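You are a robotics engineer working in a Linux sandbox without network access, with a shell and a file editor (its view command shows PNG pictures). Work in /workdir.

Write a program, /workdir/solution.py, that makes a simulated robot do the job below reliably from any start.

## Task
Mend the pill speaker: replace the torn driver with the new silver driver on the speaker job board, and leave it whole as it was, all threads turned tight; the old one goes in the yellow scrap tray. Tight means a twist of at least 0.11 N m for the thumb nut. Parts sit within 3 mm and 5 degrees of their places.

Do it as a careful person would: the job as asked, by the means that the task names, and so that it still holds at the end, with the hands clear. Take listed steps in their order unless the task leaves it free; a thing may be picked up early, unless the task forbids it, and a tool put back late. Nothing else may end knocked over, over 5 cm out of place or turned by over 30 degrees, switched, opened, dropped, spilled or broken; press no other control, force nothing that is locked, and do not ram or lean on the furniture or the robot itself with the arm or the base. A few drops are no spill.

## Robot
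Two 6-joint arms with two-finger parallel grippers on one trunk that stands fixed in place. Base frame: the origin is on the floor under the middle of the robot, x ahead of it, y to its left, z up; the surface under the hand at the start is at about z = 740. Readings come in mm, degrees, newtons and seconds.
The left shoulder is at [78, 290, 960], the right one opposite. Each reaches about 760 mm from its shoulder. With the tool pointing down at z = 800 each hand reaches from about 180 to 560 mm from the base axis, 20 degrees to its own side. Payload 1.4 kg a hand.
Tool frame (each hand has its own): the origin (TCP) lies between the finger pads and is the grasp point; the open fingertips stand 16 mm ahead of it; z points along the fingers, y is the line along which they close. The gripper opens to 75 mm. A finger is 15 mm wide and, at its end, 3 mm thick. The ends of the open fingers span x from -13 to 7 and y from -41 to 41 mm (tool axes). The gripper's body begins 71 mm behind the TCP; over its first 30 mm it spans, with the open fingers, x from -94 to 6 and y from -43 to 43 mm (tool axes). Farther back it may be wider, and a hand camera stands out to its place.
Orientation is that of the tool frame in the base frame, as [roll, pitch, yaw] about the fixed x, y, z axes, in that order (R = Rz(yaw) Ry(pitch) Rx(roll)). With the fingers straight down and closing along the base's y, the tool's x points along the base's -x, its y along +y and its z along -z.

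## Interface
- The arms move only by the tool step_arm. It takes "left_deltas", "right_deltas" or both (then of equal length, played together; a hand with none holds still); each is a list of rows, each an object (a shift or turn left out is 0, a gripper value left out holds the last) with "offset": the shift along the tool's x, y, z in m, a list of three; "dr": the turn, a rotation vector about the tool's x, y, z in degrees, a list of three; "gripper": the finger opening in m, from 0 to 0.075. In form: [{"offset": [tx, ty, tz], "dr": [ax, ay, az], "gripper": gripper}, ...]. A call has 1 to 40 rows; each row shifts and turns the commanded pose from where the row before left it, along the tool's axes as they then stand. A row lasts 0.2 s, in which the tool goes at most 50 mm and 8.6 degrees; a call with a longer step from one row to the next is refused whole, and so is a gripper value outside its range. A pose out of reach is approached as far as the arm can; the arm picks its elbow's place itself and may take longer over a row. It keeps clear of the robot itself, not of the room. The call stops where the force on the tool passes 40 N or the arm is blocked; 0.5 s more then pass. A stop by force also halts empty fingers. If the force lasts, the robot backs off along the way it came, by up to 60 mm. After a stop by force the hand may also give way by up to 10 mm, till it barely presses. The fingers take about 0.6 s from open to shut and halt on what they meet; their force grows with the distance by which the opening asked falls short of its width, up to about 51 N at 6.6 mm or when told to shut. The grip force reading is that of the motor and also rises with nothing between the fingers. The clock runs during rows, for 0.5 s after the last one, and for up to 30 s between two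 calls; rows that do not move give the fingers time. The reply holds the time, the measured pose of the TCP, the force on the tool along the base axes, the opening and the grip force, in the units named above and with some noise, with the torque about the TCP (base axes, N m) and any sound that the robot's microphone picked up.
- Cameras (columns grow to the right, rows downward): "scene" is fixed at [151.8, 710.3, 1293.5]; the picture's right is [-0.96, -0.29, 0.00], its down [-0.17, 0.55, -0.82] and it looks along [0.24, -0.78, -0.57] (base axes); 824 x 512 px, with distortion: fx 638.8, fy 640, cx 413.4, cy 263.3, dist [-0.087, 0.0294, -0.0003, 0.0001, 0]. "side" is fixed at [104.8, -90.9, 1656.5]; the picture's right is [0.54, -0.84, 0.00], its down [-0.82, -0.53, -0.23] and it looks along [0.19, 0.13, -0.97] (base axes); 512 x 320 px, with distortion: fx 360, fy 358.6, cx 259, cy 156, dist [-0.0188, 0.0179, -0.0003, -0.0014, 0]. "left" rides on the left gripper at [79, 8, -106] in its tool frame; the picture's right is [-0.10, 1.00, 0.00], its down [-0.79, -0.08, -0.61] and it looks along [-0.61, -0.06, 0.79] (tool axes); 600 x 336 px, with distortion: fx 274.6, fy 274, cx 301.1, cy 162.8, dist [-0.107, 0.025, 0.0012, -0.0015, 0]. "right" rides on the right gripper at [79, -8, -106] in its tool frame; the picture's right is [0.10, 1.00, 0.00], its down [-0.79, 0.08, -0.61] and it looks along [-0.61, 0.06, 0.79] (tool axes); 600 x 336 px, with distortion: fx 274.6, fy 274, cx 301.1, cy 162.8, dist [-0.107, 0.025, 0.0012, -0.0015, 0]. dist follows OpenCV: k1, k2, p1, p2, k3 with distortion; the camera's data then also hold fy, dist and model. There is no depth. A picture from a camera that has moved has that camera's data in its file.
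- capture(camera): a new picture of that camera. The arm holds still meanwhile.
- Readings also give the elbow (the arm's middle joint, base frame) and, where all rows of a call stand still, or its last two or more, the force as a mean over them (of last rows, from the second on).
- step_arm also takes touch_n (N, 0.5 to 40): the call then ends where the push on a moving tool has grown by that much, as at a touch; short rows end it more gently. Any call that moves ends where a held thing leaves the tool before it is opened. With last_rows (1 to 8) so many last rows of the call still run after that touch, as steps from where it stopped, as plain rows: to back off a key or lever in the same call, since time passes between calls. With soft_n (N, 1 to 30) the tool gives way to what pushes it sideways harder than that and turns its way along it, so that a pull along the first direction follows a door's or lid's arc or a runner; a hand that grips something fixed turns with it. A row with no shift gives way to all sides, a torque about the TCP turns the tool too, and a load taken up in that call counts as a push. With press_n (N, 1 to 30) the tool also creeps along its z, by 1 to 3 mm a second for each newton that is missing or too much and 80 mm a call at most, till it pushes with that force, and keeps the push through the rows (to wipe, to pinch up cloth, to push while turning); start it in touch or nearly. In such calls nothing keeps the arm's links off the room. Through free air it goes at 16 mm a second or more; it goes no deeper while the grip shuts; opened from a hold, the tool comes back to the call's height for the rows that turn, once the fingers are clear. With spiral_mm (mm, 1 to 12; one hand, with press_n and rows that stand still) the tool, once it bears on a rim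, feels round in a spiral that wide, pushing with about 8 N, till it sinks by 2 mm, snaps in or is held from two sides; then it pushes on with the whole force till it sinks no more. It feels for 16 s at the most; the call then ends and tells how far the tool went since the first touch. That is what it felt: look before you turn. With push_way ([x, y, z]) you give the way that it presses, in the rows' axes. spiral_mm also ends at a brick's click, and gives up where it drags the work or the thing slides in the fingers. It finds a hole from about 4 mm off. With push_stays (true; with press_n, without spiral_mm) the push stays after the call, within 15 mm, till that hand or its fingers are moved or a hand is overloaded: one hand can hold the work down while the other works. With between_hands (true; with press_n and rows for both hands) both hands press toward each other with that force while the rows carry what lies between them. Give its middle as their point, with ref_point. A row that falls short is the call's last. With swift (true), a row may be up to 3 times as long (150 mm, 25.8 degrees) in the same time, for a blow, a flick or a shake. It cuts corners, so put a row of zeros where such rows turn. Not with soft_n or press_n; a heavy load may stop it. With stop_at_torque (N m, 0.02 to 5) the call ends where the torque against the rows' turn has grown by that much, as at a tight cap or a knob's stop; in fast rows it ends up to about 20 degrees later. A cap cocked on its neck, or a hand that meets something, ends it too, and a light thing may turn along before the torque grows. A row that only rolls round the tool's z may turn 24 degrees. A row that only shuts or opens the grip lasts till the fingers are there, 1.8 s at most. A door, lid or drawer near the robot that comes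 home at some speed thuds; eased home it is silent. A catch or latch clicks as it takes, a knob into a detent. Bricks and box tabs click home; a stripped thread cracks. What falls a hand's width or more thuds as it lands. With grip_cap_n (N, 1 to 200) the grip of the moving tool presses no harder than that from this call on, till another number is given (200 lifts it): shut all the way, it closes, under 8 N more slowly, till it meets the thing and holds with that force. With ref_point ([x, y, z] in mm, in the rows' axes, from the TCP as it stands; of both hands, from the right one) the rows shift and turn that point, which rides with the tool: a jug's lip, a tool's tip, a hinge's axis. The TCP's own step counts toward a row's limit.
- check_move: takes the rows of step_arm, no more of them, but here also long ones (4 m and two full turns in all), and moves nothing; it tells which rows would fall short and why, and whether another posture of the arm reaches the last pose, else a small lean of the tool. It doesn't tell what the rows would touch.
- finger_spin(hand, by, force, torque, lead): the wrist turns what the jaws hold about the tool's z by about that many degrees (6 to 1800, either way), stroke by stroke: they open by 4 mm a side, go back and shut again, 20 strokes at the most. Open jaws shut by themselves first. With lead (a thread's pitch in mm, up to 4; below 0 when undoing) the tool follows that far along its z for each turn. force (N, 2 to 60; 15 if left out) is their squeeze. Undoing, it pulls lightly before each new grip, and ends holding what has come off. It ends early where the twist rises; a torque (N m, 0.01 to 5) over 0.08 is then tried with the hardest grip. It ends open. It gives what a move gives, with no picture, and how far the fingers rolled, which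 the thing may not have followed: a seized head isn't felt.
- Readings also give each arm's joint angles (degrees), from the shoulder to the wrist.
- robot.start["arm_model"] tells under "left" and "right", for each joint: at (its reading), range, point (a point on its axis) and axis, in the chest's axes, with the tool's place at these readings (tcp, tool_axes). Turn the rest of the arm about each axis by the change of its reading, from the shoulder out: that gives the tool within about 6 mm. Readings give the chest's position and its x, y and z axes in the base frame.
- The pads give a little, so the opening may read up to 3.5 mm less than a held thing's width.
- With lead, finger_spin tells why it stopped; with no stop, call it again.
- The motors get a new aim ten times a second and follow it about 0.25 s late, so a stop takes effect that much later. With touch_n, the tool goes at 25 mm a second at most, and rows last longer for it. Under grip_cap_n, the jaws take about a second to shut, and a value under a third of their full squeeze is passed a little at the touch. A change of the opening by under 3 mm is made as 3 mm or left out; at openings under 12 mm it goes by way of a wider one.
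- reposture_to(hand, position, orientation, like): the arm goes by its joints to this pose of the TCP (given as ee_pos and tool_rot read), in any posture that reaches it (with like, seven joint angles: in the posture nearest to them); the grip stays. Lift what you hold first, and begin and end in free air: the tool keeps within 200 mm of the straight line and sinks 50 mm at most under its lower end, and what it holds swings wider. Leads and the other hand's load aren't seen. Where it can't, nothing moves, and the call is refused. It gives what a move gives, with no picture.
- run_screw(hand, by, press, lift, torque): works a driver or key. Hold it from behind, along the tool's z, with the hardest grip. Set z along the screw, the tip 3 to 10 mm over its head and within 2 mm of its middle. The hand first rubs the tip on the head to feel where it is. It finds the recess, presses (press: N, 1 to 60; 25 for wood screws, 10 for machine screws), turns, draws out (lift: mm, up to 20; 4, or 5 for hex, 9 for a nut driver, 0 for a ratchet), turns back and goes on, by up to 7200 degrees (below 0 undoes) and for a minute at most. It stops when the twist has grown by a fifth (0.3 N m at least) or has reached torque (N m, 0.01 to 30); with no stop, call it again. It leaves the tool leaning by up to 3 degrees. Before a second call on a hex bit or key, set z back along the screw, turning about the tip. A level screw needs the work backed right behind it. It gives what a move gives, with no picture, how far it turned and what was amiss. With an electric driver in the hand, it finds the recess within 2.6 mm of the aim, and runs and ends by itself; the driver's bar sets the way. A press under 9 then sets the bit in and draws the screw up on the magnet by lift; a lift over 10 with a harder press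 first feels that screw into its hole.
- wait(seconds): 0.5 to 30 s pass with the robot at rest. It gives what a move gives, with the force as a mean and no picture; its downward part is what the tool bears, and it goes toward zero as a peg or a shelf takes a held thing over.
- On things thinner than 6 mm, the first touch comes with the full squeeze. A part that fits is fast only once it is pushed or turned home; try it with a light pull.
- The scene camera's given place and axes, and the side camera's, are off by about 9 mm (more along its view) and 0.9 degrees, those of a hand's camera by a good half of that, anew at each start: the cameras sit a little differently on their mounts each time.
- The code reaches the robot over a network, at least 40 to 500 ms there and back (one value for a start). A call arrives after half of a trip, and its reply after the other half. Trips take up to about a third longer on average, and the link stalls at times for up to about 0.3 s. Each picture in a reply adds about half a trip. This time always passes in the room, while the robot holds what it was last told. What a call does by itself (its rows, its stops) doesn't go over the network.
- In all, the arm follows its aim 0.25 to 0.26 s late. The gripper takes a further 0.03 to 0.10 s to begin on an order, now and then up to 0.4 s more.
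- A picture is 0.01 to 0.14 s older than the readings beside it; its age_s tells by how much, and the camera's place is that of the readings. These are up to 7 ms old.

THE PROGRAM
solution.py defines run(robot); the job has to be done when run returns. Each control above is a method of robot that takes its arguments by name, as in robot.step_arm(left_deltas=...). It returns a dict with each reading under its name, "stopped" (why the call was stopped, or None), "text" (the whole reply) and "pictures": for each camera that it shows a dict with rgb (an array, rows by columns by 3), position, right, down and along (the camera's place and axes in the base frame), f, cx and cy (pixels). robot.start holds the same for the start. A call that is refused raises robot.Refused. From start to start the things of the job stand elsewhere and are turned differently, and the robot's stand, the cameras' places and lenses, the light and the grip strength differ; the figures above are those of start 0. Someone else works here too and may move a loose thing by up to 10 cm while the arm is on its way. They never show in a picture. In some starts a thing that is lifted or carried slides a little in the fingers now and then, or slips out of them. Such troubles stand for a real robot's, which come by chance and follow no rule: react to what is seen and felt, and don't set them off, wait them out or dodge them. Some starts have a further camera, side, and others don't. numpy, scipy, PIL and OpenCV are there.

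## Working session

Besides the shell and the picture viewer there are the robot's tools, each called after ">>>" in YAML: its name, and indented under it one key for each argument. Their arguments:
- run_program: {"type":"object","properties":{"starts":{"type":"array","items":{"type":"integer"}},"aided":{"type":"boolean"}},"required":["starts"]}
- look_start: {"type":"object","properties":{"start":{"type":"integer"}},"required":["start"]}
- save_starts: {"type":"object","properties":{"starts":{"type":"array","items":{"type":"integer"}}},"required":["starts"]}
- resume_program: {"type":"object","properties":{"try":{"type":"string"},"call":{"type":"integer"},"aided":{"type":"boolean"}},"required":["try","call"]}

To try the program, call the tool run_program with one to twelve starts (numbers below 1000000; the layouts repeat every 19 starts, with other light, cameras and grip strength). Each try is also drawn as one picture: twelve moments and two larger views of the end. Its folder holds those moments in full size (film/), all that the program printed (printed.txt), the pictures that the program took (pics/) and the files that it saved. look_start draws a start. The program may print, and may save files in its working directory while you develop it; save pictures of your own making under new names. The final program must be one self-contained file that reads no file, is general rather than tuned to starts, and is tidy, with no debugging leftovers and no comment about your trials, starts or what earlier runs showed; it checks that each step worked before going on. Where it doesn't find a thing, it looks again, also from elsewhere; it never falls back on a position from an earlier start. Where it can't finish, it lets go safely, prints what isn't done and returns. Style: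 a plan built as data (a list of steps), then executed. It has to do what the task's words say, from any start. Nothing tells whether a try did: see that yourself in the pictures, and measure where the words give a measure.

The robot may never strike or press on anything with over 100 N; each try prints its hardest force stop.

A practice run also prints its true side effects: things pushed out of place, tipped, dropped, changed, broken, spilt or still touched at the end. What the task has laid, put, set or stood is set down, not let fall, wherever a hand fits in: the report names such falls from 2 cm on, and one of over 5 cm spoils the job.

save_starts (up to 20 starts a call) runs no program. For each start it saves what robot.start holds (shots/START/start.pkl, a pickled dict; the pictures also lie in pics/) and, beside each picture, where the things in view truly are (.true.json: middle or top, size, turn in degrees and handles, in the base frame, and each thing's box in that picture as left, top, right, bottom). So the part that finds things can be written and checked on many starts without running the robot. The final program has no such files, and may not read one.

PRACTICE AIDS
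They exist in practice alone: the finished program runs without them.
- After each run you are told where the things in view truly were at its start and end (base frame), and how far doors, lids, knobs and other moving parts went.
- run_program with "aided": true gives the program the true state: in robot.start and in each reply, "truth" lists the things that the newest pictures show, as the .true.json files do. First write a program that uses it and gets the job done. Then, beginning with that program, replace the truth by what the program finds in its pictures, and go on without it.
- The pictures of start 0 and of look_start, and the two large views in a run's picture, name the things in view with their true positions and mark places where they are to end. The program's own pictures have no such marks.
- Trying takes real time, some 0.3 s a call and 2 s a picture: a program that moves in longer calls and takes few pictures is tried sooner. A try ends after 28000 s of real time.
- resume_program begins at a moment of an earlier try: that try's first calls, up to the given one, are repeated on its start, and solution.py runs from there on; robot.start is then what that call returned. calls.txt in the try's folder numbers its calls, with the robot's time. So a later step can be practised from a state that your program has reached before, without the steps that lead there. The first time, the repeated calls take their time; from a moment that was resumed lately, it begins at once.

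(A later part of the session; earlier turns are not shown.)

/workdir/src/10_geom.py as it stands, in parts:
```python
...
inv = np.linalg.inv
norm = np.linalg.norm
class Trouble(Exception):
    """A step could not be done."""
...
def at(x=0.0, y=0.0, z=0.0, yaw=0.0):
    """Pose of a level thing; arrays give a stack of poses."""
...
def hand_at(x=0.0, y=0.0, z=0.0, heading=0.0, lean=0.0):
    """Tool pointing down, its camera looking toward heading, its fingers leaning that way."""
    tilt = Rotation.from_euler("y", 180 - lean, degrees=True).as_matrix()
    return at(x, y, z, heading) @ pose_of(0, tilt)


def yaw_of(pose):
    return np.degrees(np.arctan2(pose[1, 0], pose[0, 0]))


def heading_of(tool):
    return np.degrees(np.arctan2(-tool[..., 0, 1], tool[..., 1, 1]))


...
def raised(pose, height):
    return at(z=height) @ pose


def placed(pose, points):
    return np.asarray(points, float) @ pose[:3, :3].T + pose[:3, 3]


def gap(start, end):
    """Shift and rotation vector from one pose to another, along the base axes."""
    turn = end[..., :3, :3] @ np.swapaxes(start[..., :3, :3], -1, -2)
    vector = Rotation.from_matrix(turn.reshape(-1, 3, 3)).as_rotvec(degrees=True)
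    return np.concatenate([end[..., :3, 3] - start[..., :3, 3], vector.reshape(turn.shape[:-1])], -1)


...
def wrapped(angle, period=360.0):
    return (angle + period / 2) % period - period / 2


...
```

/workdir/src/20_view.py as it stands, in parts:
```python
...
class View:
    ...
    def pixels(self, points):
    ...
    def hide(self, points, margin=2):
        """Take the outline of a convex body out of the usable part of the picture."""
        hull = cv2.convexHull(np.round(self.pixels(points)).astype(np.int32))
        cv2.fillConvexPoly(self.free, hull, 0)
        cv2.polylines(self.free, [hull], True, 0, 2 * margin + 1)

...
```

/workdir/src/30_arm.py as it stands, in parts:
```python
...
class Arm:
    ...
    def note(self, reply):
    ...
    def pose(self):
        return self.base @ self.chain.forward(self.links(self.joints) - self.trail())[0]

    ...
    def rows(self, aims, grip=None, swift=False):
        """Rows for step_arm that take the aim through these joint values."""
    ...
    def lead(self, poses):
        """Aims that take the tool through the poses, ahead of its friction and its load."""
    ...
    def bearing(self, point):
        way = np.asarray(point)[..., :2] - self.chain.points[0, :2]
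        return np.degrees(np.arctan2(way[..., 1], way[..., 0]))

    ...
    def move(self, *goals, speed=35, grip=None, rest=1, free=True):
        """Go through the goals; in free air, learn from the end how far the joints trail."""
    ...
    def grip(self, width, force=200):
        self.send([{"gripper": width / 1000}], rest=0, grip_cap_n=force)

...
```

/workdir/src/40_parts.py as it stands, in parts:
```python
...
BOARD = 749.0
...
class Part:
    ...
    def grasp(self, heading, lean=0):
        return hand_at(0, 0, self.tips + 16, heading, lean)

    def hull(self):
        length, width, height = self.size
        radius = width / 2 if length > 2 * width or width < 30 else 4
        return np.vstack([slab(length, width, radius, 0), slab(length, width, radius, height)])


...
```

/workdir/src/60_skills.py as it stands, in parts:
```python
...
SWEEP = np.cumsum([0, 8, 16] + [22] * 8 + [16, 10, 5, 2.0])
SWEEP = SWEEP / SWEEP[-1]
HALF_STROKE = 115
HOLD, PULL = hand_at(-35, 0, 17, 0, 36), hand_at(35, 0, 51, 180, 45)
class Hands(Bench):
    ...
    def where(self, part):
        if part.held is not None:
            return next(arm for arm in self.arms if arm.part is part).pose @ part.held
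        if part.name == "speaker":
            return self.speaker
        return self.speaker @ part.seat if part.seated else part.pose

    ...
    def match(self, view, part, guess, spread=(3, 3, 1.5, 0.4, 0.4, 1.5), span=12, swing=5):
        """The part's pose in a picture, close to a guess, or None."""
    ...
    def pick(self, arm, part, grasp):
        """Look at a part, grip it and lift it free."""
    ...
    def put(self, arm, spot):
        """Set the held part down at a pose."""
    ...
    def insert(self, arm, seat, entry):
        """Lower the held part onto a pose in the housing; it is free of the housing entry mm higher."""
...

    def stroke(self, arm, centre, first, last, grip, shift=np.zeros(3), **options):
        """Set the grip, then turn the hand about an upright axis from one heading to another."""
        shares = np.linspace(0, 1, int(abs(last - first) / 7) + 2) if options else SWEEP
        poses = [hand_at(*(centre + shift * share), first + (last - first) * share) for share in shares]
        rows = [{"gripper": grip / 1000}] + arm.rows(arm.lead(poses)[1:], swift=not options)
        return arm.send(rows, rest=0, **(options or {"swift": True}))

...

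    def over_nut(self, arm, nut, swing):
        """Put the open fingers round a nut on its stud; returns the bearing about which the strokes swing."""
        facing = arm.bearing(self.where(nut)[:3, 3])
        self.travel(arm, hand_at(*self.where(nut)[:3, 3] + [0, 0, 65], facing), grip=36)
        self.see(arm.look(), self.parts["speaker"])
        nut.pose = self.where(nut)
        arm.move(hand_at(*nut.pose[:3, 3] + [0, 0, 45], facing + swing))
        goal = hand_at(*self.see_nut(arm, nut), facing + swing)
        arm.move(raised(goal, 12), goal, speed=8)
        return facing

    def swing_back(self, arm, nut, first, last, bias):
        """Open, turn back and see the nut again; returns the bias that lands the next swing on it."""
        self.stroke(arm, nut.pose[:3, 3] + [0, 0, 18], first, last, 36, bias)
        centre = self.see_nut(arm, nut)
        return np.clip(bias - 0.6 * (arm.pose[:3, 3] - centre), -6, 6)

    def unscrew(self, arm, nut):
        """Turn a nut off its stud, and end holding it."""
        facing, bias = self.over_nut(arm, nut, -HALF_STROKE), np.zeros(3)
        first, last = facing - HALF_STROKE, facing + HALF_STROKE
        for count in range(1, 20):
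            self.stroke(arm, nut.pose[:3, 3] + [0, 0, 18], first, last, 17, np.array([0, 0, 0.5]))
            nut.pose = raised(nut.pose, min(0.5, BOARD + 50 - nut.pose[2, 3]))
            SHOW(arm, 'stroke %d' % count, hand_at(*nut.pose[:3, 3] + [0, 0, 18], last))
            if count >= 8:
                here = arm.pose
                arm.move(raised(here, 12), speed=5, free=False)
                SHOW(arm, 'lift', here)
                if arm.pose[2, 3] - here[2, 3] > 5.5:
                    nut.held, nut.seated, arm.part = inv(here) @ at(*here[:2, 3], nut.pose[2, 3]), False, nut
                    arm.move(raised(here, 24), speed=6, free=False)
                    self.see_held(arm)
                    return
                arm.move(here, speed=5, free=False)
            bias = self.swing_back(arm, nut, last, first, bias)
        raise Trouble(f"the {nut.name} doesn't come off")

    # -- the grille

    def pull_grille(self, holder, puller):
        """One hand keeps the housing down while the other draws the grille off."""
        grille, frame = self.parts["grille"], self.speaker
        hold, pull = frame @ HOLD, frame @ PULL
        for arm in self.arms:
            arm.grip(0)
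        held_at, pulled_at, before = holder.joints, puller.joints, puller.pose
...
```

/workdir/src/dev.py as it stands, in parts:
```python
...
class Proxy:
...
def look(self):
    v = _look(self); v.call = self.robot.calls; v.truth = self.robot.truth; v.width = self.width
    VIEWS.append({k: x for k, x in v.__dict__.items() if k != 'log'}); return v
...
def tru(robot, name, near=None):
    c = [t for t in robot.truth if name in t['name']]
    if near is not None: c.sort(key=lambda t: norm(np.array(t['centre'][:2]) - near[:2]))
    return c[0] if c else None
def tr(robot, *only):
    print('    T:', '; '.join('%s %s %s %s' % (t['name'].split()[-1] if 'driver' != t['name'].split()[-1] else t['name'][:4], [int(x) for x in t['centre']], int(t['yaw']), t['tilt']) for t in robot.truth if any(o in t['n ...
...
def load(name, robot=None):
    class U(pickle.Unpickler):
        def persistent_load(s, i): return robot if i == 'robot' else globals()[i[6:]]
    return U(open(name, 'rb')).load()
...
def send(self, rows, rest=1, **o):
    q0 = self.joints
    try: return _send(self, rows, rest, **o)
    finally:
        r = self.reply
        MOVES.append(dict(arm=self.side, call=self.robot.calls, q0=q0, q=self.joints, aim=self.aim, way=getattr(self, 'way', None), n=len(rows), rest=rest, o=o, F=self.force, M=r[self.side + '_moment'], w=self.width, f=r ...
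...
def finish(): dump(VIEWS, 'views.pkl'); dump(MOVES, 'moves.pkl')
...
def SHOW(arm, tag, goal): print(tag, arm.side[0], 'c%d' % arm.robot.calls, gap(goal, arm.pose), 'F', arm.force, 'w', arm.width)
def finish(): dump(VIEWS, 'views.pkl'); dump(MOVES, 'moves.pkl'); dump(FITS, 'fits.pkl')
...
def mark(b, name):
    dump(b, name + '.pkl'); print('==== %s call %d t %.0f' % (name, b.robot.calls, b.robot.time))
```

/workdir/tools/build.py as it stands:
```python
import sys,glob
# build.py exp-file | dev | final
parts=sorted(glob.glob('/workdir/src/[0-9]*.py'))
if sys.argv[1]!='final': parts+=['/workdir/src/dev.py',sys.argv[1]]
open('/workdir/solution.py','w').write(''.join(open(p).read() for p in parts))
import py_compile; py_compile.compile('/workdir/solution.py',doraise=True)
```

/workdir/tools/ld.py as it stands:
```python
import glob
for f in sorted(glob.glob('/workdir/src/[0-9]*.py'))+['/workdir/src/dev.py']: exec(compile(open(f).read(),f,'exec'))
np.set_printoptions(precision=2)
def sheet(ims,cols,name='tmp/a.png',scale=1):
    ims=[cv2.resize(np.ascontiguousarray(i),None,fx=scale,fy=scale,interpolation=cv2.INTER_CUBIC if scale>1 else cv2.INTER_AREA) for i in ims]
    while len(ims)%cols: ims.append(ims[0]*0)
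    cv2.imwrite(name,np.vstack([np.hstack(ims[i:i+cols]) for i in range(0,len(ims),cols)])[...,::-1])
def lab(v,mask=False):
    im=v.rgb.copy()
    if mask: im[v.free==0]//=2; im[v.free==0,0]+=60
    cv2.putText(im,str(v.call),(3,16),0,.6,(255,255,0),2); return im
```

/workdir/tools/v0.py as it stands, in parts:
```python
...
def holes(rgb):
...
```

>>> resume_program:
  try: "013_start0"
  call: 61
  aided: true

```text
start 0: the program crashed; ended at 363 s after 109 calls; force stops 0; side effects: none; picture: runs/021_start0/film.png
truly, at the start (base frame, mm): pill speaker housing middle [405.0, 91.0, 776.0], turned -109.0 degrees; silver driver middle [323.0, 259.0, 762.0], turned -83.0 degrees; pill speaker grille middle [405.0, 91.0, 790.0], turned -109.0 degrees; yellow scrap tray top [291.0, -118.0, 753.0], turned 148.0 degrees; scrap tray middle [291.0, -118.0, 759.0], turned -32.0 degrees; speaker job board middle [315.0, 46.0, 744.0], turned -89.0 degrees; parts rest middle [220.0, 44.0, 756.0], turned -89.0 degrees; solder reel middle [181.0, -340.0, 754.0], turned -85.0 degrees; speaker leaflet middle [612.0, 61.0, 873.0], turned -90.0 degrees; solder reel middle [181.0, -426.0, 754.0], turned -94.0 degrees; wooden caddy middle [421.0, -430.0, 762.0], turned -90.0 degrees
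truly, at the end (base frame, mm): pill speaker housing middle [394.0, 92.0, 776.0], turned -107.0 degrees; silver driver middle [323.0, 259.0, 762.0], turned -83.0 degrees; silver driver middle [380.0, 46.0, 775.0], turned -107.0 degrees; driver gasket middle [394.0, 92.0, 787.0], turned -107.0 degrees; clamp plate middle [394.0, 93.0, 796.0], turned -107.0 degrees; thumb nut middle [359.0, 197.0, 754.0], turned -131.0 degrees; thumb nut middle [368.0, 3.0, 804.0], turned -39.0 degrees; pill speaker grille middle [415.0, 311.0, 768.0], turned -45.0 degrees; torn driver middle [408.0, 138.0, 775.0], turned -106.0 degrees; yellow scrap tray top [291.0, -118.0, 753.0], turned 148.0 degrees; speaker job board middle [315.0, 46.0, 744.0], turned -89.0 degrees; scrap tray middle [291.0, -118.0, 759.0], turned -32.0 degrees; parts rest middle [220.0, 44.0, 756.0], turned -89.0 degrees; solder reel middle [181.0, -340.0, 754.0], turned -85.0 degrees; speaker leaflet middle [612.0, 61.0, 873.0], turned -90.0 degrees; solder reel middle [181.0, -426.0, 754.0], turned -94.0 degrees
  0.7] F [ 0.3  0.4 -3.8] w 18.9
    T: housing [401, 92, 776] -105 0; nut [423, 182, 823] -16 2
put left nut l c124 [-1.5 -0.6  2.   0.1  0.1 -0.4] F [-0.9 -0.2  6.4] w 18.9
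    T: housing [401, 92, 776] -105 0; nut [359, 197, 754] -131 0; nut [376, 3, 799] -105 0
[365.2 198.6 748.8]
==== left call 128 t 256
stroke 1 l c134 [ 0.2  0.5 -0.7 -0.2  0.3 -0.6] F [ 6.5 -2.2  0.4] w 19.7
stroke 2 l c137 [-1.6 -2.4 -2.5 -0.5  0.6 -1. ] F [ 4.7 -2.1  0.5] w 20.2
stroke 3 l c140 [-0.8  2.1 -3.1  0.3  0.6 -0.8] F [ 3.5 -1.6 -0.2] w 18.9
stroke 4 l c143 [-0.6  2.6 -2.8  0.6  0.6 -0.5] F [ 4.3 -1.5  0.3] w 18.9
stroke 5 l c146 [-0.5  1.1 -1.   0.2  0.5 -0.8] F [ 4.7 -1.9  1.3] w 18.9
stroke 6 l c149 [-0.9  1.4 -0.4  0.2  0.4 -0.8] F [ 5.  -2.6  0.5] w 18.9
stroke 7 l c152 [-1.4 -0.6 -0.8  0.   0.3 -0.7] F [ 4.7 -1.4  0.3] w 19.0
stroke 8 l c155 [-0.9  0.1 -0.7  0.   0.1 -0.7] F [ 4.7 -2.   1. ] w 19.0
lift l c156 [-3.8  1.6  2.5  1.   1.   0.2] F [-1.5  2.3 -4.2] w 19.0
stroke 9 l c160 [-0.   2.2 -1.2  0.6  0.3 -0.7] F [ 5.8 -1.3  0.7] w 18.9
lift l c161 [-3.3  1.6  4.9  1.   1.   0.4] F [-2.4  3.7 -4.2] w 18.9
stroke 10 l c165 [-1.4  0.1 -1.4  0.1  0.4 -0.6] F [ 5.9 -2.4 -0.1] w 19.0
lift l c166 [-2.1 -1.8  4.8  0.5  0.5  0.1] F [ 0.2  0.7 -3.1] w 19.0
   ! 170 step_arm stopped in row 9 (left hand): the held thing left the tool; the commanded pose is now the measured one None
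Traceback (most recent call last):
  File "solution.py", line 1179, in run
    b.unscrew(L, P[name]); tr(robot, 'nut', 'housing')
    ~~~~~~~~~^^^^^^^^^^^^
  File "solution.py", line 1056, in unscrew
    self.stroke(arm, nut.pose[:3, 3] + [0, 0, 18], first, last, 17, np.array([0, 0, 0.5]))
    ~~~~~~~~~~~^^^^^^^^^^^^^^^^^^^^^^^^^^^^^^^^^^^^^^^^^^^^^^^^^^^^^^^^^^^^^^^^^^^^^^^^^^^
  File "solution.py", line 1025, in stroke
    return arm.send(rows, rest=0, **(options or {"swift": True}))
           ~~~~~~~~^^^^^^^^^^^^^^^^^^^^^^^^^^^^^^^^^^^^^^^^^^^^^^
  File "solution.py", line 1159, in send
    try: return _send(self, rows, rest, **o)
                ~~~~~^^^^^^^^^^^^^^^^^^^^^^^
  File "solution.py", line 586, in send
    raise Trouble(f"the {self.side} arm {reply['stopped'].split(';')[0]}")
<run_path>.Trouble: the left arm stopped in row 9 (left hand): the held thing left the tool
```

```bash
cd /workdir && head -30 runs/021_start0/printed.txt | cut -c1-160; python - <<'EOF'
exec(open('tools/ld.py').read())
F=load('runs/021_start0/fits.pkl')
for f in F: print(f['call'],f['name'],gap(f['guess'],f['pose']),'%.2f %.2f'%(f['score'],f['agree']))
M=load('runs/021_start0/moves.pkl')
for m in M:
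    if m['call']>129: print(m['call'],m['n'],m['pose'][:3,3],m['aim']-m['q'],m['F'],m['M'],m['w'],m['f'])
EOF
```

```text
pull 8 l c64 [-0.  -0.1  0.2 -0.1  0.1  0. ] F [ 3.9 -0.2 -3.1] w 57.1
pull 11 l c65 [ 0.1  0.3  0.4 -0.2  0.1  0.1] F [ 0.9 -0.1 -6. ] w 57.1
pull 14 l c66 [ 0.   0.3  0.6 -0.3  0.1  0.1] F [ 4.7 -0.3 -8.5] w 57.1
pull 17 l c67 [-0.  -0.1  0.7 -0.3  0.2  0. ] F [ -0.1  -0.6 -11.9] w 57.1
pull 20 l c68 [-0.8 -0.2 12.1 -0.4  0.5  0.4] F [  3.1   0.1 -10.8] w 57.1
pulled l c73 [-0.9 -0.2 46.4 -0.2  0.7  0.2] F [ 1.   1.2 -3.3] w 57.1
put grille l c76 [-0.7 -0.7 -0.  -0.4 -0.1 -0. ] F [-3.5  1.4  9.2] w 57.1
    T: housing [406, 91, 776] -109 0; grille [415, 311, 768] -45 0
[419.9 314.7 749.2] 134.9638148494305
==== grille call 80 t 143
stroke 1 l c86 [-0.4  0.7 -1.5 -0.2 -0.  -0.7] F [6.1 0.3 0.9] w 19.0
stroke 2 l c89 [ 1.7 -2.1 -3.  -0.5 -0.2 -0.8] F [ 6.1 -0.7  0.1] w 19.0
stroke 3 l c92 [-1.9  3.2 -3.   0.2  0.3 -0.6] F [ 5.4  0.3 -0.7] w 18.9
stroke 4 l c95 [-0.8  1.6 -1.7  0.1  0.1 -0.5] F [4.9 0.8 0.1] w 18.9
stroke 5 l c98 [-1.   0.8 -0.7 -0.1  0.3 -0.8] F [4.2 1.  0.2] w 18.9
stroke 6 l c101 [-1.   0.  -0.5 -0.1  0.1 -0.6] F [ 4.8 -0.6  1.2] w 19.0
stroke 7 l c104 [-0.9 -0.9  0.4 -0.3 -0.1 -0.7] F [ 4.4 -0.2  1.5] w 19.0
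stroke 8 l c107 [-0.6 -0.4  0.  -0.   0.1 -0.8] F [ 3.9 -0.4  1.4] w 18.9
lift l c108 [-3.9  0.4  0.3  0.4  1.1  0.6] F [ 0.9  1.1 -5.3] w 18.9
stroke 9 l c112 [-1.7  0.9 -1.4  0.   0.1 -0.7] F [5.2 0.9 1.1] w 19.0
lift l c113 [-4.5  0.2  0.6  0.4  1.3  0.3] F [ 0.5  0.6 -4.4] w 19.0
stroke 10 l c117 [-1.3 -1.7  0.2 -0.2  0.3 -0.6] F [ 5.7 -0.1  0.7] w 18.9
lift l c118 [-2.   0.5  6.6  0.   0.6  0.7] F [ 0.3  0.4 -3.8] w 18.9
    T: housing [401, 92, 776] -105 0; nut [423, 182, 823] -16 2
put left nut l c124 [-1.5 -0.6  2.   0.1  0.1 -0.4] F [-0.9 -0.2  6.4] w 18.9
    T: housing [401, 92, 776] -105 0; nut [359, 197, 754] -131 0; nut [376, 3, 799] -105 0
[365.2 198.6 748.8]
==== left call 128 t 256
stroke 1 l c134 [ 0.2  0.5 -0.7 -0.2  0.3 -0.6] F [ 6.5 -2.2  0.4] w 19.7
stroke 2 l c137 [-1.6 -2.4 -2.5 -0.5  0.6 -1. ] F [ 4.7 -2.1  0.5] w 20.2
82 speaker [ 1.81  0.4  -0.49  0.18 -0.04  0.14] 0.60 0.79
84 left nut [ 0.78 -0.66 -0.    0.    0.    0.  ] 0.72 0.92
88 left nut [ 0.25 -0.22 -0.    0.    0.    0.  ] 0.71 0.91
91 left nut [1.81 0.44 0.   0.   0.   0.  ] 0.72 0.84
94 left nut [-1.08  0.62  0.    0.    0.    0.  ] 0.74 0.98
97 left nut [0.2  0.22 0.   0.   0.   0.  ] 0.73 1.00
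100 left nut [-0.69  0.29  0.    0.    0.    0.  ] 0.75 0.95
103 left nut [-0.26  0.04 -0.    0.    0.    0.  ] 0.74 0.93
106 left nut [-0.43 -0.   -0.    0.    0.    0.  ] 0.74 0.95
111 left nut [-4.36  1.01 -0.    0.    0.    0.  ] 0.64 0.97
116 left nut [-6.08  1.24 -0.    0.    0.    0.  ] 0.71 0.93
120 left nut [ 0.01  0.9  -0.06 -0.    0.    0.  ] 0.61 0.84
122 left nut [-0.86  0.77 -0.12  0.    0.   -0.  ] 0.62 0.84
128 left nut [ 1.66 -0.82 -0.25 -0.   -0.01  0.03] 0.74 0.94
130 speaker [-5.18  0.51  0.52 -0.07 -0.04  3.85] 0.61 0.86
132 right nut [-0.15 -1.16 -0.    0.    0.    0.  ] 0.73 0.95
136 right nut [-0.91 -2.28 -0.01  0.    0.    0.  ] 0.69 0.88
139 right nut [0.2 1.4 0.  0.  0.  0. ] 0.71 0.91
142 right nut [-1.04 -0.55 -0.    0.    0.    0.  ] 0.70 0.86
145 right nut [-1.17 -0.63 -0.    0.    0.    0.  ] 0.72 0.84
148 right nut [-0.27  0.02 -0.    0.    0.    0.  ] 0.71 0.88
151 right nut [-0.73 -0.37 -0.    0.    0.    0.  ] 0.72 0.79
154 right nut [-0.59  0.32 -0.    0.    0.    0.  ] 0.72 0.74
159 right nut [-2.23  0.47 -0.    0.    0.    0.  ] 0.74 0.84
164 right nut [-2.21  0.46 -0.    0.    0.    0.  ] 0.73 0.81
169 right nut [-0.65 -0.56 -0.    0.    0.    0.  ] 0.72 0.84
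131 18 [378.96   4.5  832.71] [-0.59 -2.01  0.75 -0.61  0.42 -1.1 ] [ 4.7 -5.7 -0.6] [0.0, 0.06, 0.08] 35.9 0.0
133 5 [380.75   1.6  811.58] [-0.46  0.86  0.5  -0.16 -0.59 -0.66] [-0.7  0.6  1.8] [0.11, 0.0, 0.0] 35.9 0.0
134 15 [380.86   4.24 811.65] [ 0.38 -1.38  0.77 -0.58 -0.23  1.47] [ 6.5 -2.2  0.4] [0.0, -0.02, -0.08] 19.7 19.8
135 15 [381.95   7.76 809.66] [-0.22 -1.56  0.53 -0.52 -1.05 -1.6 ] [ 5.7 -4.8 -0.8] [0.03, 0.01, 0.04] 35.9 0.1
137 15 [378.18  -0.92 810.27] [ 0.17 -1.7   0.82 -0.3   0.03  1.58] [ 4.7 -2.1  0.5] [-0.09, -0.11, -0.06] 20.2 24.7
138 15 [377.6    1.87 808.86] [-0.34 -2.05  0.7  -0.77 -0.65 -1.62] [ 2.5 -4.5 -1. ] [0.07, -0.03, 0.03] 36.2 0.2
140 15 [379.18   5.   810.19] [ 0.38 -1.68  0.78 -0.79 -0.52  1.64] [ 3.5 -1.6 -0.2] [-0.09, -0.16, -0.11] 18.9 15.5
141 15 [376.74   0.21 810.73] [-0.56 -2.09  0.67 -0.45 -0.38 -1.46] [ 4.2 -5.2 -1.7] [0.09, 0.01, 0.02] 35.9 0.1
143 15 [378.34   4.93 811.06] [ 0.34 -1.67  0.89 -1.03 -0.48  1.38] [ 4.3 -1.5  0.3] [-0.12, -0.06, -0.07] 18.9 10.9
144 15 [376.55   1.21 813.08] [-0.56 -2.3   1.12 -0.91 -0.31 -1.55] [ 4.2 -6.1 -1.7] [0.09, 0.04, 0.04] 35.9 0.1
146 15 [377.23   2.82 813.35] [ 0.29 -1.5   0.98 -1.   -0.2   1.55] [ 4.7 -1.9  1.3] [-0.08, -0.12, -0.07] 18.9 14.5
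147 15 [376.1    1.8  814.26] [-0.59 -2.21  1.01 -0.89 -0.31 -1.51] [ 4.1 -4.6 -2.2] [0.09, 0.0, 0.04] 35.9 0.0
149 15 [376.6    3.09 814.37] [ 0.28 -1.28  0.72 -0.87 -0.27  1.54] [ 5.  -2.6  0.5] [-0.09, -0.1, -0.04] 18.9 13.2
150 15 [376.93   1.92 814.29] [-0.55 -2.24  0.95 -0.71 -0.35 -1.56] [ 4.7 -5.5 -0.4] [0.11, 0.0, 0.06] 35.9 0.1
152 15 [375.31   0.75 814.52] [ 0.14 -1.35  0.74 -0.7  -0.2   1.21] [ 4.7 -1.4  0.3] [-0.11, -0.08, -0.01] 19.0 14.5
153 15 [376.17   1.09 814.65] [-0.59 -2.39  1.15 -0.83 -0.4  -1.42] [ 4.4 -5.7 -1.7] [0.06, -0.01, 0.07] 36.0 0.1
155 15 [375.31   1.77 815.16] [ 0.2  -1.19  0.5  -0.42 -0.3   1.37] [ 4.7 -2.   1. ] [-0.01, -0.05, -0.09] 19.0 14.7
156 4 [371.51   3.38 817.65] [ 0.06 -2.19 -1.15  0.64 -0.46  0.22] [-1.5  2.3 -4.2] [-0.11, -0.02, -0.07] 19.0 14.6
157 2 [372.79   1.8  815.77] [-0.56 -1.19  0.88 -1.42 -0.79 -1.12] [ 1.2 -2.  -1.5] [0.02, 0.07, 0.1] 19.0 14.3
158 15 [372.64   0.39 814.81] [-0.8  -2.19  0.81 -0.65 -0.34 -1.58] [ 3.2 -4.  -2.1] [0.08, -0.03, 0.03] 36.0 0.0
160 15 [373.92   4.35 815.11] [ 0.3  -1.56  1.1  -1.2  -0.52  1.53] [ 5.8 -1.3  0.7] [-0.04, -0.06, -0.08] 18.9 14.2
161 4 [370.66   5.97 820.  ] [ 0.09 -2.07 -0.79  0.16 -0.68  0.09] [-2.4  3.7 -4.2] [-0.07, 0.05, -0.08] 18.9 14.1
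162 3 [371.82   4.79 815.53] [-0.41  0.84  0.72 -1.13 -0.64 -0.61] [-0.3 -0.4  2.5] [0.04, -0.05, 0.04] 18.9 14.2
163 15 [371.23   1.66 815.05] [-0.85 -2.32  0.96 -0.66 -0.35 -1.53] [ 3.7 -6.4 -1.2] [0.04, -0.02, 0.07] 35.9 0.1
165 15 [370.36   2.71 815.37] [ 0.21 -1.41  0.67 -0.66 -0.17  1.28] [ 5.9 -2.4 -0.1] [0.03, 0.0, -0.05] 19.0 15.3
166 4 [368.23   0.95 820.19] [-0.07 -2.16 -0.69  0.81 -0.27  0.13] [ 0.2  0.7 -3.1] [-0.06, -0.04, 0.0] 19.0 15.1
167 3 [369.65   1.74 816.73] [-0.5  -1.    0.69 -0.75 -0.76 -0.93] [ 2.6 -2.3  0.7] [0.07, 0.0, 0.06] 19.0 14.6
168 15 [369.85   4.24 816.  ] [-0.66 -2.14  0.74 -0.62 -0.36 -1.34] [ 3.5 -5.5 -1.7] [0.06, -0.04, 0.06] 36.0 0.1
170 15 [383.1   -5.01 818.24] [0. 0. 0. 0. 0. 0.] [-0.4 -0.5  0.2] [0.02, -0.05, 0.08] 15.5 0.1
```

```bash
cd /workdir && cat >> src/dev.py <<'EOF'
def wake(robot, run, pkl, call):
    robot = Proxy(robot, call); b = load('/workdir/runs/%s/%s.pkl' % (run, pkl), robot)
    for m in load('/workdir/runs/%s/moves.pkl' % run):
        if m['call'] <= call:
            a = getattr(b, m['arm']); a.aim, a.friction, a.droop = m['aim'], m['friction'], m['droop']
    if 'left_ee_pos' in robot.start:
        for a in b.arms: a.note(robot.start)
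    return robot, b
def extra(rep): return [l for l in rep['text'].split('\n') if l and not l.startswith(('right_', 'chest', 'left_', 'time'))]
EOF
cat > exp/e11.py <<'EOF'
def run(robot):
    robot, b = wake(robot, '021_start0', 'grille', 107); L, R = b.arms; P = b.parts
    def info(tag):
        v = L.look(); t = tru(robot, 'nut', n.pose[:3, 3]); h = tru(robot, 'housing')
        print(tag, 'c%d' % robot.calls, L.pose[:3, 3], 'h%.0f' % heading_of(L.pose), L.force, L.reply['left_moment'][2], L.width, 'nut', t['centre'], t['yaw'], t['tilt'], h['centre'][:2], extra(L.reply))
    try:
        n = P['left nut']; f = [f for f in load('/workdir/runs/021_start0/fits.pkl') if f['call'] == 106][0]; n.pose = raised(f['pose'], 0.5)
        facing = heading_of(L.pose) - 114.3; first, last = facing - 115, facing + 115; bias = np.array([0, 0, 3.0])
        c = lambda: n.pose[:3, 3] + [0, 0, 18]
        info('8')
        bias = b.swing_back(L, n, last, first, bias); b.stroke(L, c(), first, last, 17); n.pose = raised(n.pose, .5); info('9')
        bias = b.swing_back(L, n, last, last - 90, bias); b.stroke(L, c(), last - 90, last, 17); n.pose = raised(n.pose, .2); info('10')
        bias = b.swing_back(L, n, last, first, bias); mark(b, 'a')
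        for k in range(5):
            b.stroke(L, c(), first + 46 * k, first + 46 * k + 46, 17, touch=None) if 0 else L.send([{'gripper': .017}] + L.rows(L.lead([hand_at(*c(), first + 46 * k + a) for a in np.linspace(0, 46, 8)])[1:])); info('part')
        here = L.pose
        for dz in (6, 9, 12):
            L.move(raised(here, dz), speed=4, free=False); info('lift')
        mark(b, 'b')
        L.load[2] = -2; L.move(here, speed=4, free=False); info('down')
        for k in range(5):
            L.send(L.rows(L.lead([hand_at(*c(), last - 46 * k - a) for a in np.linspace(0, 46, 8)])[1:])); info('cw')
        L.load[2] = 0
        for k in range(8):
            bias = b.swing_back(L, n, first, last, bias); b.stroke(L, c(), last, first, 17, np.array([0, 0, -.5])); n.pose = raised(n.pose, -.5); info('cw')
        bias = b.swing_back(L, n, first, last, bias); info('open'); mark(b, 'c')
    finally:
        finish()
EOF
python tools/build.py exp/e11.py
```

```text
(no output)
```

>>> resume_program:
  try: "021_start0"
  call: 107
  aided: true

```text
start 0: the program ran to its end; ended at 348 s after 74 calls; force stops 0; side effects: none; picture: runs/022_start0/film.png
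truly, at the start (base frame, mm): pill speaker housing middle [405.0, 91.0, 776.0], turned -109.0 degrees; silver driver middle [323.0, 259.0, 762.0], turned -83.0 degrees; pill speaker grille middle [405.0, 91.0, 790.0], turned -109.0 degrees; yellow scrap tray top [291.0, -118.0, 753.0], turned 148.0 degrees; scrap tray middle [291.0, -118.0, 759.0], turned -32.0 degrees; speaker job board middle [315.0, 46.0, 744.0], turned -89.0 degrees; parts rest middle [220.0, 44.0, 756.0], turned -89.0 degrees; solder reel middle [181.0, -340.0, 754.0], turned -85.0 degrees; speaker leaflet middle [612.0, 61.0, 873.0], turned -90.0 degrees; solder reel middle [181.0, -426.0, 754.0], turned -94.0 degrees; wooden caddy middle [421.0, -430.0, 762.0], turned -90.0 degrees
truly, at the end (base frame, mm): pill speaker housing middle [405.0, 92.0, 776.0], turned -108.0 degrees; silver driver middle [323.0, 259.0, 762.0], turned -83.0 degrees; silver driver middle [390.0, 46.0, 775.0], turned -108.0 degrees; driver gasket middle [405.0, 92.0, 787.0], turned -108.0 degrees; clamp plate middle [405.0, 92.0, 796.0], turned -108.0 degrees; thumb nut middle [434.0, 180.0, 799.0], turned 164.0 degrees; thumb nut middle [376.0, 3.0, 799.0], turned -108.0 degrees; pill speaker grille middle [417.0, 310.0, 768.0], turned -45.0 degrees; torn driver middle [420.0, 137.0, 775.0], turned -108.0 degrees; yellow scrap tray top [291.0, -118.0, 753.0], turned 148.0 degrees; speaker job board middle [315.0, 46.0, 744.0], turned -89.0 degrees; speaker leaflet middle [612.0, 61.0, 873.0], turned -90.0 degrees; solder reel middle [181.0, -340.0, 754.0], turned -85.0 degrees; solder reel middle [181.0, -426.0, 754.0], turned -94.0 degrees; parts rest middle [220.0, 44.0, 756.0], turned -89.0 degrees;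 blue cloth middle [597.0, 384.0, 762.0], its own corners [[616.0, 322.0, 741.0], [536.0, 291.0, 758.0], [568.0, 447.0, 741.0], [738.0, 339.0, 760.0]], 19% lying open
l's z of: [230.0, 0.0]"]
cw c138 [440.3 184.2 814.3] h52 [-6.2  1.8  1.7] 0.09 18.9 nut [434.0, 180.0, 804.0] -14.0 0 [405.0, 92.0] ["left joints allow a turn about the tool's z of: [190.0, -50.0]"]
cw c140 [440.8 182.  814.2] h6 [-6.2  1.9  2.2] 0.08 18.9 nut [434.0, 180.0, 804.0] -60.0 0 [405.0, 92.0] ["left joints allow a turn about the tool's z of: [140.0, -90.0]"]
cw c142 [440.8 179.7 813.6] h-40 [ 6.1 -2.7  2.2] 0.08 18.9 nut [435.0, 180.0, 803.0] -106.0 0 [405.0, 91.0] ["left joints allow a turn about the tool's z of: [100.0, -140.0]"]
cw c144 [439.5 178.5 813.5] h-86 [ 5.2 -2.2  2.3] 0.05 18.9 nut [435.0, 180.0, 803.0] -153.0 0 [405.0, 91.0] ["left joints allow a turn about the tool's z of: [50.0, -190.0]"]
cw c146 [438.5 179.7 813.6] h-132 [ 3.3 -2.1  2.3] 0.1 18.9 nut [435.0, 180.0, 803.0] 161.0 0 [406.0, 91.0] ["left joints allow a turn about the tool's z of: [0.0, -230.0]"]
cw c150 [442.1 182.  814.2] h-132 [ 5.1 -1.7  0.1] 0.04 19.0 nut [436.0, 179.0, 803.0] -64.0 0 [406.0, 91.0] ["left joints allow a turn about the tool's z of: [10.0, -230.0]"]
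cw c154 [444.3 182.3 814.8] h-132 [ 4.4 -1.5  0.5] 0.1 19.0 nut [438.0, 179.0, 802.0] 71.0 0 [407.0, 91.0] ["left joints allow a turn about the tool's z of: [10.0, -230.0]"]
cw c158 [444.3 182.1 815.6] h-132 [ 3.7 -1.8  0.6] 0.05 19.0 nut [438.0, 179.0, 802.0] -153.0 0 [407.0, 91.0] ["left joints allow a turn about the tool's z of: [10.0, -230.0]"]
cw c162 [443.1 181.5 814. ] h-132 [ 4.2 -2.7  0.7] 0.06 19.0 nut [438.0, 179.0, 801.0] -18.0 0 [407.0, 91.0] ["left joints allow a turn about the tool's z of: [0.0, -230.0]"]
cw c166 [441.8 181.5 813.2] h-132 [ 3.6 -2.   0.4] 0.02 18.9 nut [437.0, 179.0, 801.0] 116.0 0 [406.0, 91.0] ["left joints allow a turn about the tool's z of: [10.0, -230.0]"]
cw c170 [441.4 181.7 813.9] h-132 [ 4.8 -3.1 -0.1] 0.08 18.9 nut [436.0, 179.0, 800.0] -109.0 0 [406.0, 91.0] ["left joints allow a turn about the tool's z of: [0.0, -230.0]"]
cw c174 [440.7 182.  813. ] h-132 [ 4.3 -1.3 -0.9] 0.08 18.9 nut [435.0, 180.0, 800.0] 26.0 0 [406.0, 92.0] ["left joints allow a turn about the tool's z of: [0.0, -230.0]"]
cw c178 [438.9 181.7 811.8] h-132 [ 3.8 -1.9  0.5] 0.08 18.9 nut [434.0, 180.0, 799.0] 161.0 0 [405.0, 92.0] ["left joints allow a turn about the tool's z of: [10.0, -230.0]"]
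open c181 [437.9 180.5 812.1] h98 [ 5.3 -0.1 -1.4] -0.08 35.9 nut [434.0, 180.0, 799.0] 164.0 0 [405.0, 92.0] ["left joints allow a turn about the tool's z of: [240.0, 0.0]"]
==== c call 181 t 347
```

```bash
cd /workdir && head -16 runs/022_start0/printed.txt | cut -c1-130; sed -i "s/'left_', 'time'))/'left', 'right', 'time'))/" src/dev.py
```

```text
8 c108 [441.3 181.2 816.2] h97 [4.  0.6 2.7] -0.09 18.9 nut [436.0, 180.0, 803.0] -150.0 0 [406.0, 92.0] ["left joints allow a tur
9 c112 [440.7 183.5 814.1] h97 [4.5 1.  1.5] -0.05 19.0 nut [436.0, 180.0, 803.0] 73.0 0 [406.0, 92.0] ["left joints allow a turn 
10 c116 [440.5 183.  820.1] h97 [4.7 0.7 3.4] -0.08 18.9 nut [436.0, 180.0, 803.0] 164.0 0 [406.0, 92.0] ["left joints allow a tur
==== a call 118 t 237
part c120 [438.7 180.7 814.6] h-87 [-5.3  3.5 -0.2] -0.04 19.4 nut [434.0, 181.0, 804.0] -163.0 0 [405.0, 92.0] ["left joints allo
part c122 [439.7 181.5 814.9] h-41 [-7.   3.  -0.2] -0.08 19.4 nut [434.0, 181.0, 804.0] -116.0 0 [405.0, 92.0] ["left joints allo
part c124 [440.8 182.7 814.3] h5 [ 7.  -0.9  1.2] -0.05 18.9 nut [434.0, 180.0, 804.0] -61.0 0 [405.0, 92.0] ["left joints allow a
part c126 [440.4 183.6 814.4] h51 [ 5.8 -0.1  0.3] -0.06 18.9 nut [434.0, 180.0, 804.0] -15.0 0 [405.0, 92.0] ["left joints allow 
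part c128 [439.  184.6 814.5] h98 [4.3 1.1 0.5] -0.06 18.9 nut [434.0, 180.0, 804.0] 31.0 1 [405.0, 92.0] ["left joints allow a tu
lift c130 [438.2 184.5 815.3] h98 [ 0.9  1.8 -3.5] -0.08 18.9 nut [434.0, 180.0, 805.0] 32.0 1 [405.0, 92.0] ["left joints allow a
lift c132 [437.9 183.7 817.8] h98 [ 0.9  0.1 -2.3] 0.06 18.9 nut [434.0, 180.0, 807.0] 32.0 1 [405.0, 92.0] ["left joints allow a 
lift c134 [437.6 184.4 821.9] h98 [ 1.2 -0.7 -2.8] 0.02 18.9 nut [433.0, 180.0, 811.0] 31.0 1 [405.0, 92.0] ["left joints allow a 
==== b call 134 t 258
down c136 [436.2 184.5 820.1] h97 [-0.6  0.3  6.5] 0.05 18.9 nut [432.0, 180.0, 809.0] 31.0 1 [405.0, 92.0] ["left joints allow a 
cw c138 [440.3 184.2 814.3] h52 [-6.2  1.8  1.7] 0.09 18.9 nut [434.0, 180.0, 804.0] -14.0 0 [405.0, 92.0] ["left joints allow a t
cw c140 [440.8 182.  814.2] h6 [-6.2  1.9  2.2] 0.08 18.9 nut [434.0, 180.0, 804.0] -60.0 0 [405.0, 92.0] ["left joints allow a tu
```

```bash
cd /workdir && cat > exp/e12.py <<'EOF'
def run(robot):
    robot, b = wake(robot, '022_start0', 'c', 181); L, R = b.arms; P = b.parts
    def info(tag):
        v = L.look(); t = tru(robot, 'nut', n.pose[:3, 3]); h = tru(robot, 'housing')
        print(tag, 'c%d' % robot.calls, L.pose[:3, 3], 'h%.1f' % heading_of(L.pose), L.force, L.reply['left_moment'][2], 'lag %.2f' % (L.aim - L.joints)[5], L.width, 'nut', t['centre'][2], t['yaw'], h['centre'][:2], h['yaw'], extra(L.reply))
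    try:
        n = P['left nut']; c = n.pose[:3, 3] + [0, 0, 18]; h = heading_of(L.pose)
        L.grip(0, 40); info('grip')
        for step in [40, 40, 30, 20] + [10] * 10:
            L.send(L.rows(L.lead([hand_at(*c, h - a) for a in np.linspace(0, step, step // 5 + 1)])[1:])); h -= step; info('cw')
            if abs(tru(robot, 'housing')['yaw'] + 108) > 8: break
        mark(b, 'd')
    finally:
        finish()
EOF
python tools/build.py exp/e12.py
```

```text
(no output)
```

>>> resume_program:
  try: "022_start0"
  call: 181
  aided: true

```text
start 0: the program ran to its end; ended at 377 s after 30 calls; force stops 0; side effects: pill nut a is still touched; picture: runs/023_start0/film.png
truly, at the start (base frame, mm): pill speaker housing middle [405.0, 91.0, 776.0], turned -109.0 degrees; silver driver middle [323.0, 259.0, 762.0], turned -83.0 degrees; pill speaker grille middle [405.0, 91.0, 790.0], turned -109.0 degrees; yellow scrap tray top [291.0, -118.0, 753.0], turned 148.0 degrees; scrap tray middle [291.0, -118.0, 759.0], turned -32.0 degrees; speaker job board middle [315.0, 46.0, 744.0], turned -89.0 degrees; parts rest middle [220.0, 44.0, 756.0], turned -89.0 degrees; solder reel middle [181.0, -340.0, 754.0], turned -85.0 degrees; speaker leaflet middle [612.0, 61.0, 873.0], turned -90.0 degrees; solder reel middle [181.0, -426.0, 754.0], turned -94.0 degrees; wooden caddy middle [421.0, -430.0, 762.0], turned -90.0 degrees
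truly, at the end (base frame, mm): pill speaker housing middle [391.0, 94.0, 777.0], turned -118.0 degrees; silver driver middle [323.0, 259.0, 762.0], turned -83.0 degrees; silver driver middle [369.0, 51.0, 775.0], turned -118.0 degrees; driver gasket middle [391.0, 94.0, 788.0], turned -118.0 degrees; clamp plate middle [391.0, 94.0, 797.0], turned -118.0 degrees; thumb nut middle [434.0, 176.0, 799.0], turned -16.0 degrees; thumb nut middle [347.0, 12.0, 799.0], turned -118.0 degrees; pill speaker grille middle [417.0, 310.0, 768.0], turned -45.0 degrees; torn driver middle [413.0, 136.0, 775.0], turned -118.0 degrees; yellow scrap tray top [291.0, -118.0, 753.0], turned 148.0 degrees; speaker job board middle [315.0, 46.0, 744.0], turned -89.0 degrees; speaker leaflet middle [612.0, 61.0, 873.0], turned -90.0 degrees; solder reel middle [181.0, -340.0, 754.0], turned -85.0 degrees; solder reel middle [181.0, -426.0, 754.0], turned -94.0 degrees; parts rest middle [220.0, 44.0, 756.0], turned -89.0 degrees; blue cloth middle [597.0, 384.0, 762.0], its own corners [[616.0, 322.0, 741.0], [536.0, 291.0, 758.0], [568.0, 447.0, 741.0], [738.0, 339.0, 760.0]], 19% lying open
grip c183 [438.4 180.  812.1] h97.7 [ 5.2  0.1 -0.8] 0.01 lag 0.18 18.5 nut 799.0 165.0 [405.0, 92.0] -108.0 []
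cw c185 [437.2 181.  812.7] h58.1 [-3.7  1.1  1.6] 0.1 lag -1.25 18.5 nut 799.0 125.0 [405.0, 92.0] -108.0 []
cw c187 [436.3 182.2 812.6] h18.1 [-7.   3.2  0.3] 0.09 lag -1.13 18.5 nut 799.0 85.0 [405.0, 92.0] -108.0 []
cw c189 [436.2 183.  812.6] h-12.2 [-5.3  2.4  0.1] 0.1 lag -0.83 18.5 nut 799.0 55.0 [405.0, 92.0] -108.0 []
cw c191 [437.6 182.9 812. ] h-31.9 [ 4.3  0.2 -1.2] 0.12 lag -0.99 18.5 nut 799.0 35.0 [405.0, 91.0] -108.0 []
cw c193 [437.9 183.  812.2] h-41.4 [ 6.5 -1.4 -0.1] 0.15 lag -1.50 18.5 nut 799.0 26.0 [405.0, 91.0] -109.0 []
cw c195 [438.1 182.8 812.2] h-50.7 [ 8. -1.  2.] 0.24 lag -2.13 18.5 nut 799.0 17.0 [405.0, 91.0] -109.0 []
cw c197 [438.7 182.7 812. ] h-60.4 [ 7.6 -2.5 -0.3] 0.37 lag -2.43 18.5 nut 799.0 9.0 [405.0, 91.0] -109.0 []
cw c199 [438.6 182.7 812.1] h-69.7 [ 5.9 -0.4  0. ] 0.5 lag -3.10 18.7 nut 799.0 1.0 [405.0, 91.0] -109.0 []
cw c201 [439.3 182.9 812.2] h-78.9 [ 6.1 -1.2  1.1] 0.59 lag -3.76 18.9 nut 799.0 -6.0 [405.0, 91.0] -109.0 []
cw c203 [439.6 183.3 812. ] h-89.8 [ 7.7 -1.5 -0.3] 0.4 lag -2.90 19.7 nut 799.0 -7.0 [405.0, 91.0] -109.0 []
cw c205 [439.4 182.  811.7] h-101.1 [ 6.6 -2.   0. ] 0.23 lag -1.83 19.7 nut 799.0 -7.0 [405.0, 91.0] -109.0 []
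cw c207 [439.6 181.  811.9] h-112.3 [ 5.6 -2.9 -0.2] 0.01 lag -0.74 19.0 nut 799.0 -7.0 [405.0, 91.0] -109.0 []
cw c209 [439.  180.2 811.8] h-120.6 [ 6.  -4.4  0.4] 0.33 lag -2.70 18.5 nut 799.0 -7.0 [405.0, 91.0] -109.0 []
cw c211 [438.6 177.7 811.8] h-130.9 [ 4.4 -3.7  0.6] 0.39 lag -2.50 18.5 nut 799.0 -16.0 [391.0, 94.0] -118.0 []
==== d call 211 t 377
```

```bash
cd /workdir
python - <<'EOF'
p='src/60_skills.py'; s=open(p).read()
a=s.index('    def unscrew(self'); e=s.index('    # -- the grille')
s=s[:a]+'''    def stud_pixel(self, arm, nut):
        """Where the plate under the gripped nut lies in the hand's picture."""
        view = arm.look()
        view.hide(placed(nut.pose, nut.hull()), 6)
        pose = self.match(view, self.parts["speaker"], self.speaker, (3, 3, 2, 1, 1, 2))
        if pose is None:
            raise Trouble("the plate doesn't show")
        return view.pixels((pose @ nut.seat)[:3, 3])

    def comes_off(self, arm, nut):
        """Lift the gripped nut a little, and see whether the plate stays behind."""
        here, before = arm.pose, self.stud_pixel(arm, nut)
        for lift in range(9, 25, 3):
            arm.move(raised(here, lift), speed=4, free=False)
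            if arm.pose[2, 3] > here[2, 3] + 4:
                break
        shift = norm(self.stud_pixel(arm, nut) - before)
        SHOW(arm, 'lift %.1f px' % shift, here)
        if shift < 2:
            arm.move(here, speed=4, free=False)
            return False
        nut.held, nut.seated, arm.part = inv(here) @ at(*here[:2, 3], nut.pose[2, 3]), False, nut
        arm.move(raised(here, 22), speed=6, free=False)
        return True

    def unscrew(self, arm, nut):
        """Turn a nut off its stud, and end holding it."""
        facing, bias = self.over_nut(arm, nut, -HALF_STROKE), np.array([0, 0, 2.0])
        first, last = facing - HALF_STROKE, facing + HALF_STROKE
        for count in range(1, 20):
            self.stroke(arm, nut, first, last, 17)
            SHOW(arm, 'stroke %d' % count, hand_at(*nut.pose[:3, 3] + [0, 0, 18], last))
            if count >= 10 and self.comes_off(arm, nut):
                return
            bias = self.swing_back(arm, nut, last, first, bias)
        raise Trouble(f"the {nut.name} doesn't come off")

    def twist(self, arm):
        return arm.reply[arm.side + "_moment"][2]

    def screw(self, arm, nut):
        """Turn the nut that the hand has set on its stud till it is tight."""
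        nut.pose = self.where(nut)
        facing, bias = arm.bearing(nut.pose[:3, 3]), np.array([0, 0, 2.0])
        first, last = facing + HALF_STROKE, facing - HALF_STROKE
        arm.load[2] = -2
        self.stroke(arm, nut, facing + wrapped(heading_of(arm.pose) - facing), last, 17, 7)
        SHOW(arm, 'first', hand_at(*nut.pose[:3, 3] + [0, 0, 18], last))
        idle = [self.twist(arm)]
        arm.load[2], arm.part, nut.held, nut.seated = 0, None, None, True
        for count in range(2, 20):
            bias = self.swing_back(arm, nut, last, first, bias)
            if count < 10:
                self.stroke(arm, nut, first, last, 17)
                idle.append(self.twist(arm))
                continue
            arm.grip(0, 40)
            stopped = self.stroke(arm, nut, first, last, 0, 5, stop_at_torque=0.1)
            print('slow', stopped, arm.reply['stopped'], self.twist(arm), idle, heading_of(arm.pose))
            if stopped and self.tighten(arm, np.median(idle)):
                return
        raise Trouble(f"the {nut.name} doesn't get tight")

    def tighten(self, arm, idle):
        """Turn on in small steps till the twist is there."""
        for _ in range(8):
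            start = arm.pose
            arm.send(arm.rows(arm.lead([start @ at(yaw=turn) for turn in (0, 2, 4)])[1:]))
            print('tighten', self.twist(arm), heading_of(arm.pose), arm.width)
            if self.twist(arm) - idle > 0.2:
                return True
        return False

'''+s[e:]
a=s.index('    def stroke(self'); e=s.index('    def over_nut')
s=s[:a]+'''    def stroke(self, arm, nut, first, last, grip, step=None, bias=np.zeros(3), **options):
        """Set the grip, then turn the hand about the nut from one heading to another, swiftly or by steps."""
        shares = np.linspace(0, 1, int(abs(last - first) / step) + 2) if step else SWEEP
        centre, travel = nut.pose[:3, 3] + [0, 0, 18], 0
        if grip < 20:
            travel = np.clip(PITCH * (last - first) / 360, BOARD + 45 - nut.pose[2, 3], BOARD + 50 - nut.pose[2, 3])
            nut.pose = raised(nut.pose, travel)
        poses = [hand_at(*centre + (bias + [0, 0, travel]) * share, first + (last - first) * share) for share in shares]
        rows = [{"gripper": grip / 1000}] + arm.rows(arm.lead(poses)[1:], swift=not step)
        return arm.send(rows, rest=0, **(options if step else {"swift": True}))

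    def see_nut(self, arm, nut):
        """See the nut on its stud; the speaker is taken to have moved with it."""
        pose = self.match(arm.look(), nut, nut.pose, (3, 3, 0.01, 0, 0, 0))
        if pose is None:
            raise Trouble(f"the {nut.name} isn't on its stud")
        nut.pose = pose
        self.speaker = at(*(pose - self.speaker @ nut.seat)[:2, 3]) @ self.speaker
        return pose[:3, 3] + [0, 0, 18]

'''+s[e:]
s=s.replace("self.stroke(arm, nut.pose[:3, 3] + [0, 0, 18], first, last, 36, bias)","self.stroke(arm, nut, first, last, 36, bias=bias)")
s=s.replace("HALF_STROKE = 115","HALF_STROKE, PITCH = 108, 0.8")
open(p,'w').write(s)
EOF
cat > exp/e13.py <<'EOF'
def run(robot):
    robot, b = wake(robot, '021_start0', 'left', 128); L, R = b.arms; P = b.parts
    try:
        for name, spot in (('right nut', (340, 150)),):
            b.unscrew(L, P[name]); tr(robot, 'nut', 'housing')
            b.put(L, at(*spot, BOARD, L.bearing(spot) - heading_of(inv(P[name].held)))); tr(robot, 'nut', 'housing'); print(P[name].pose[:3, 3]); mark(b, name[:-4])
        b.pick(L, P['plate'], P['plate'].grasp(270)); tr(robot, 'plate', 'gasket')
        b.put(L, at(203, 215, BOARD, 90)); tr(robot, 'plate', 'gasket'); print(P['plate'].pose[:3, 3], yaw_of(P['plate'].pose)); mark(b, 'plate')
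        b.pick(L, P['gasket'], P['gasket'].grasp(180)); tr(robot, 'plate', 'gasket')
        b.put(L, at(272, 190, BOARD, 93)); tr(robot, 'plate', 'gasket'); print(P['gasket'].pose[:3, 3], yaw_of(P['gasket'].pose)); mark(b, 'gasket')
        b.pick(L, P['torn driver'], P['torn driver'].grasp(180)); tr(robot, 'torn')
        b.put(L, at(310, -10, BOARD, 70)); tr(robot, 'torn'); mark(b, 'torn')
        N = P['new driver']; N.pose = at(328, 262, BOARD, 97); N.seat = P['torn driver'].seat
        b.pick(L, N, N.grasp(180)); tr(robot, 'silver'); mark(b, 'newheld')
        b.insert(L, N.seat, N.entry); tr(robot, 'silver', 'housing'); mark(b, 'newin')
    finally:
        finish()
EOF
python tools/build.py exp/e13.py
```

```text
(no output)
```

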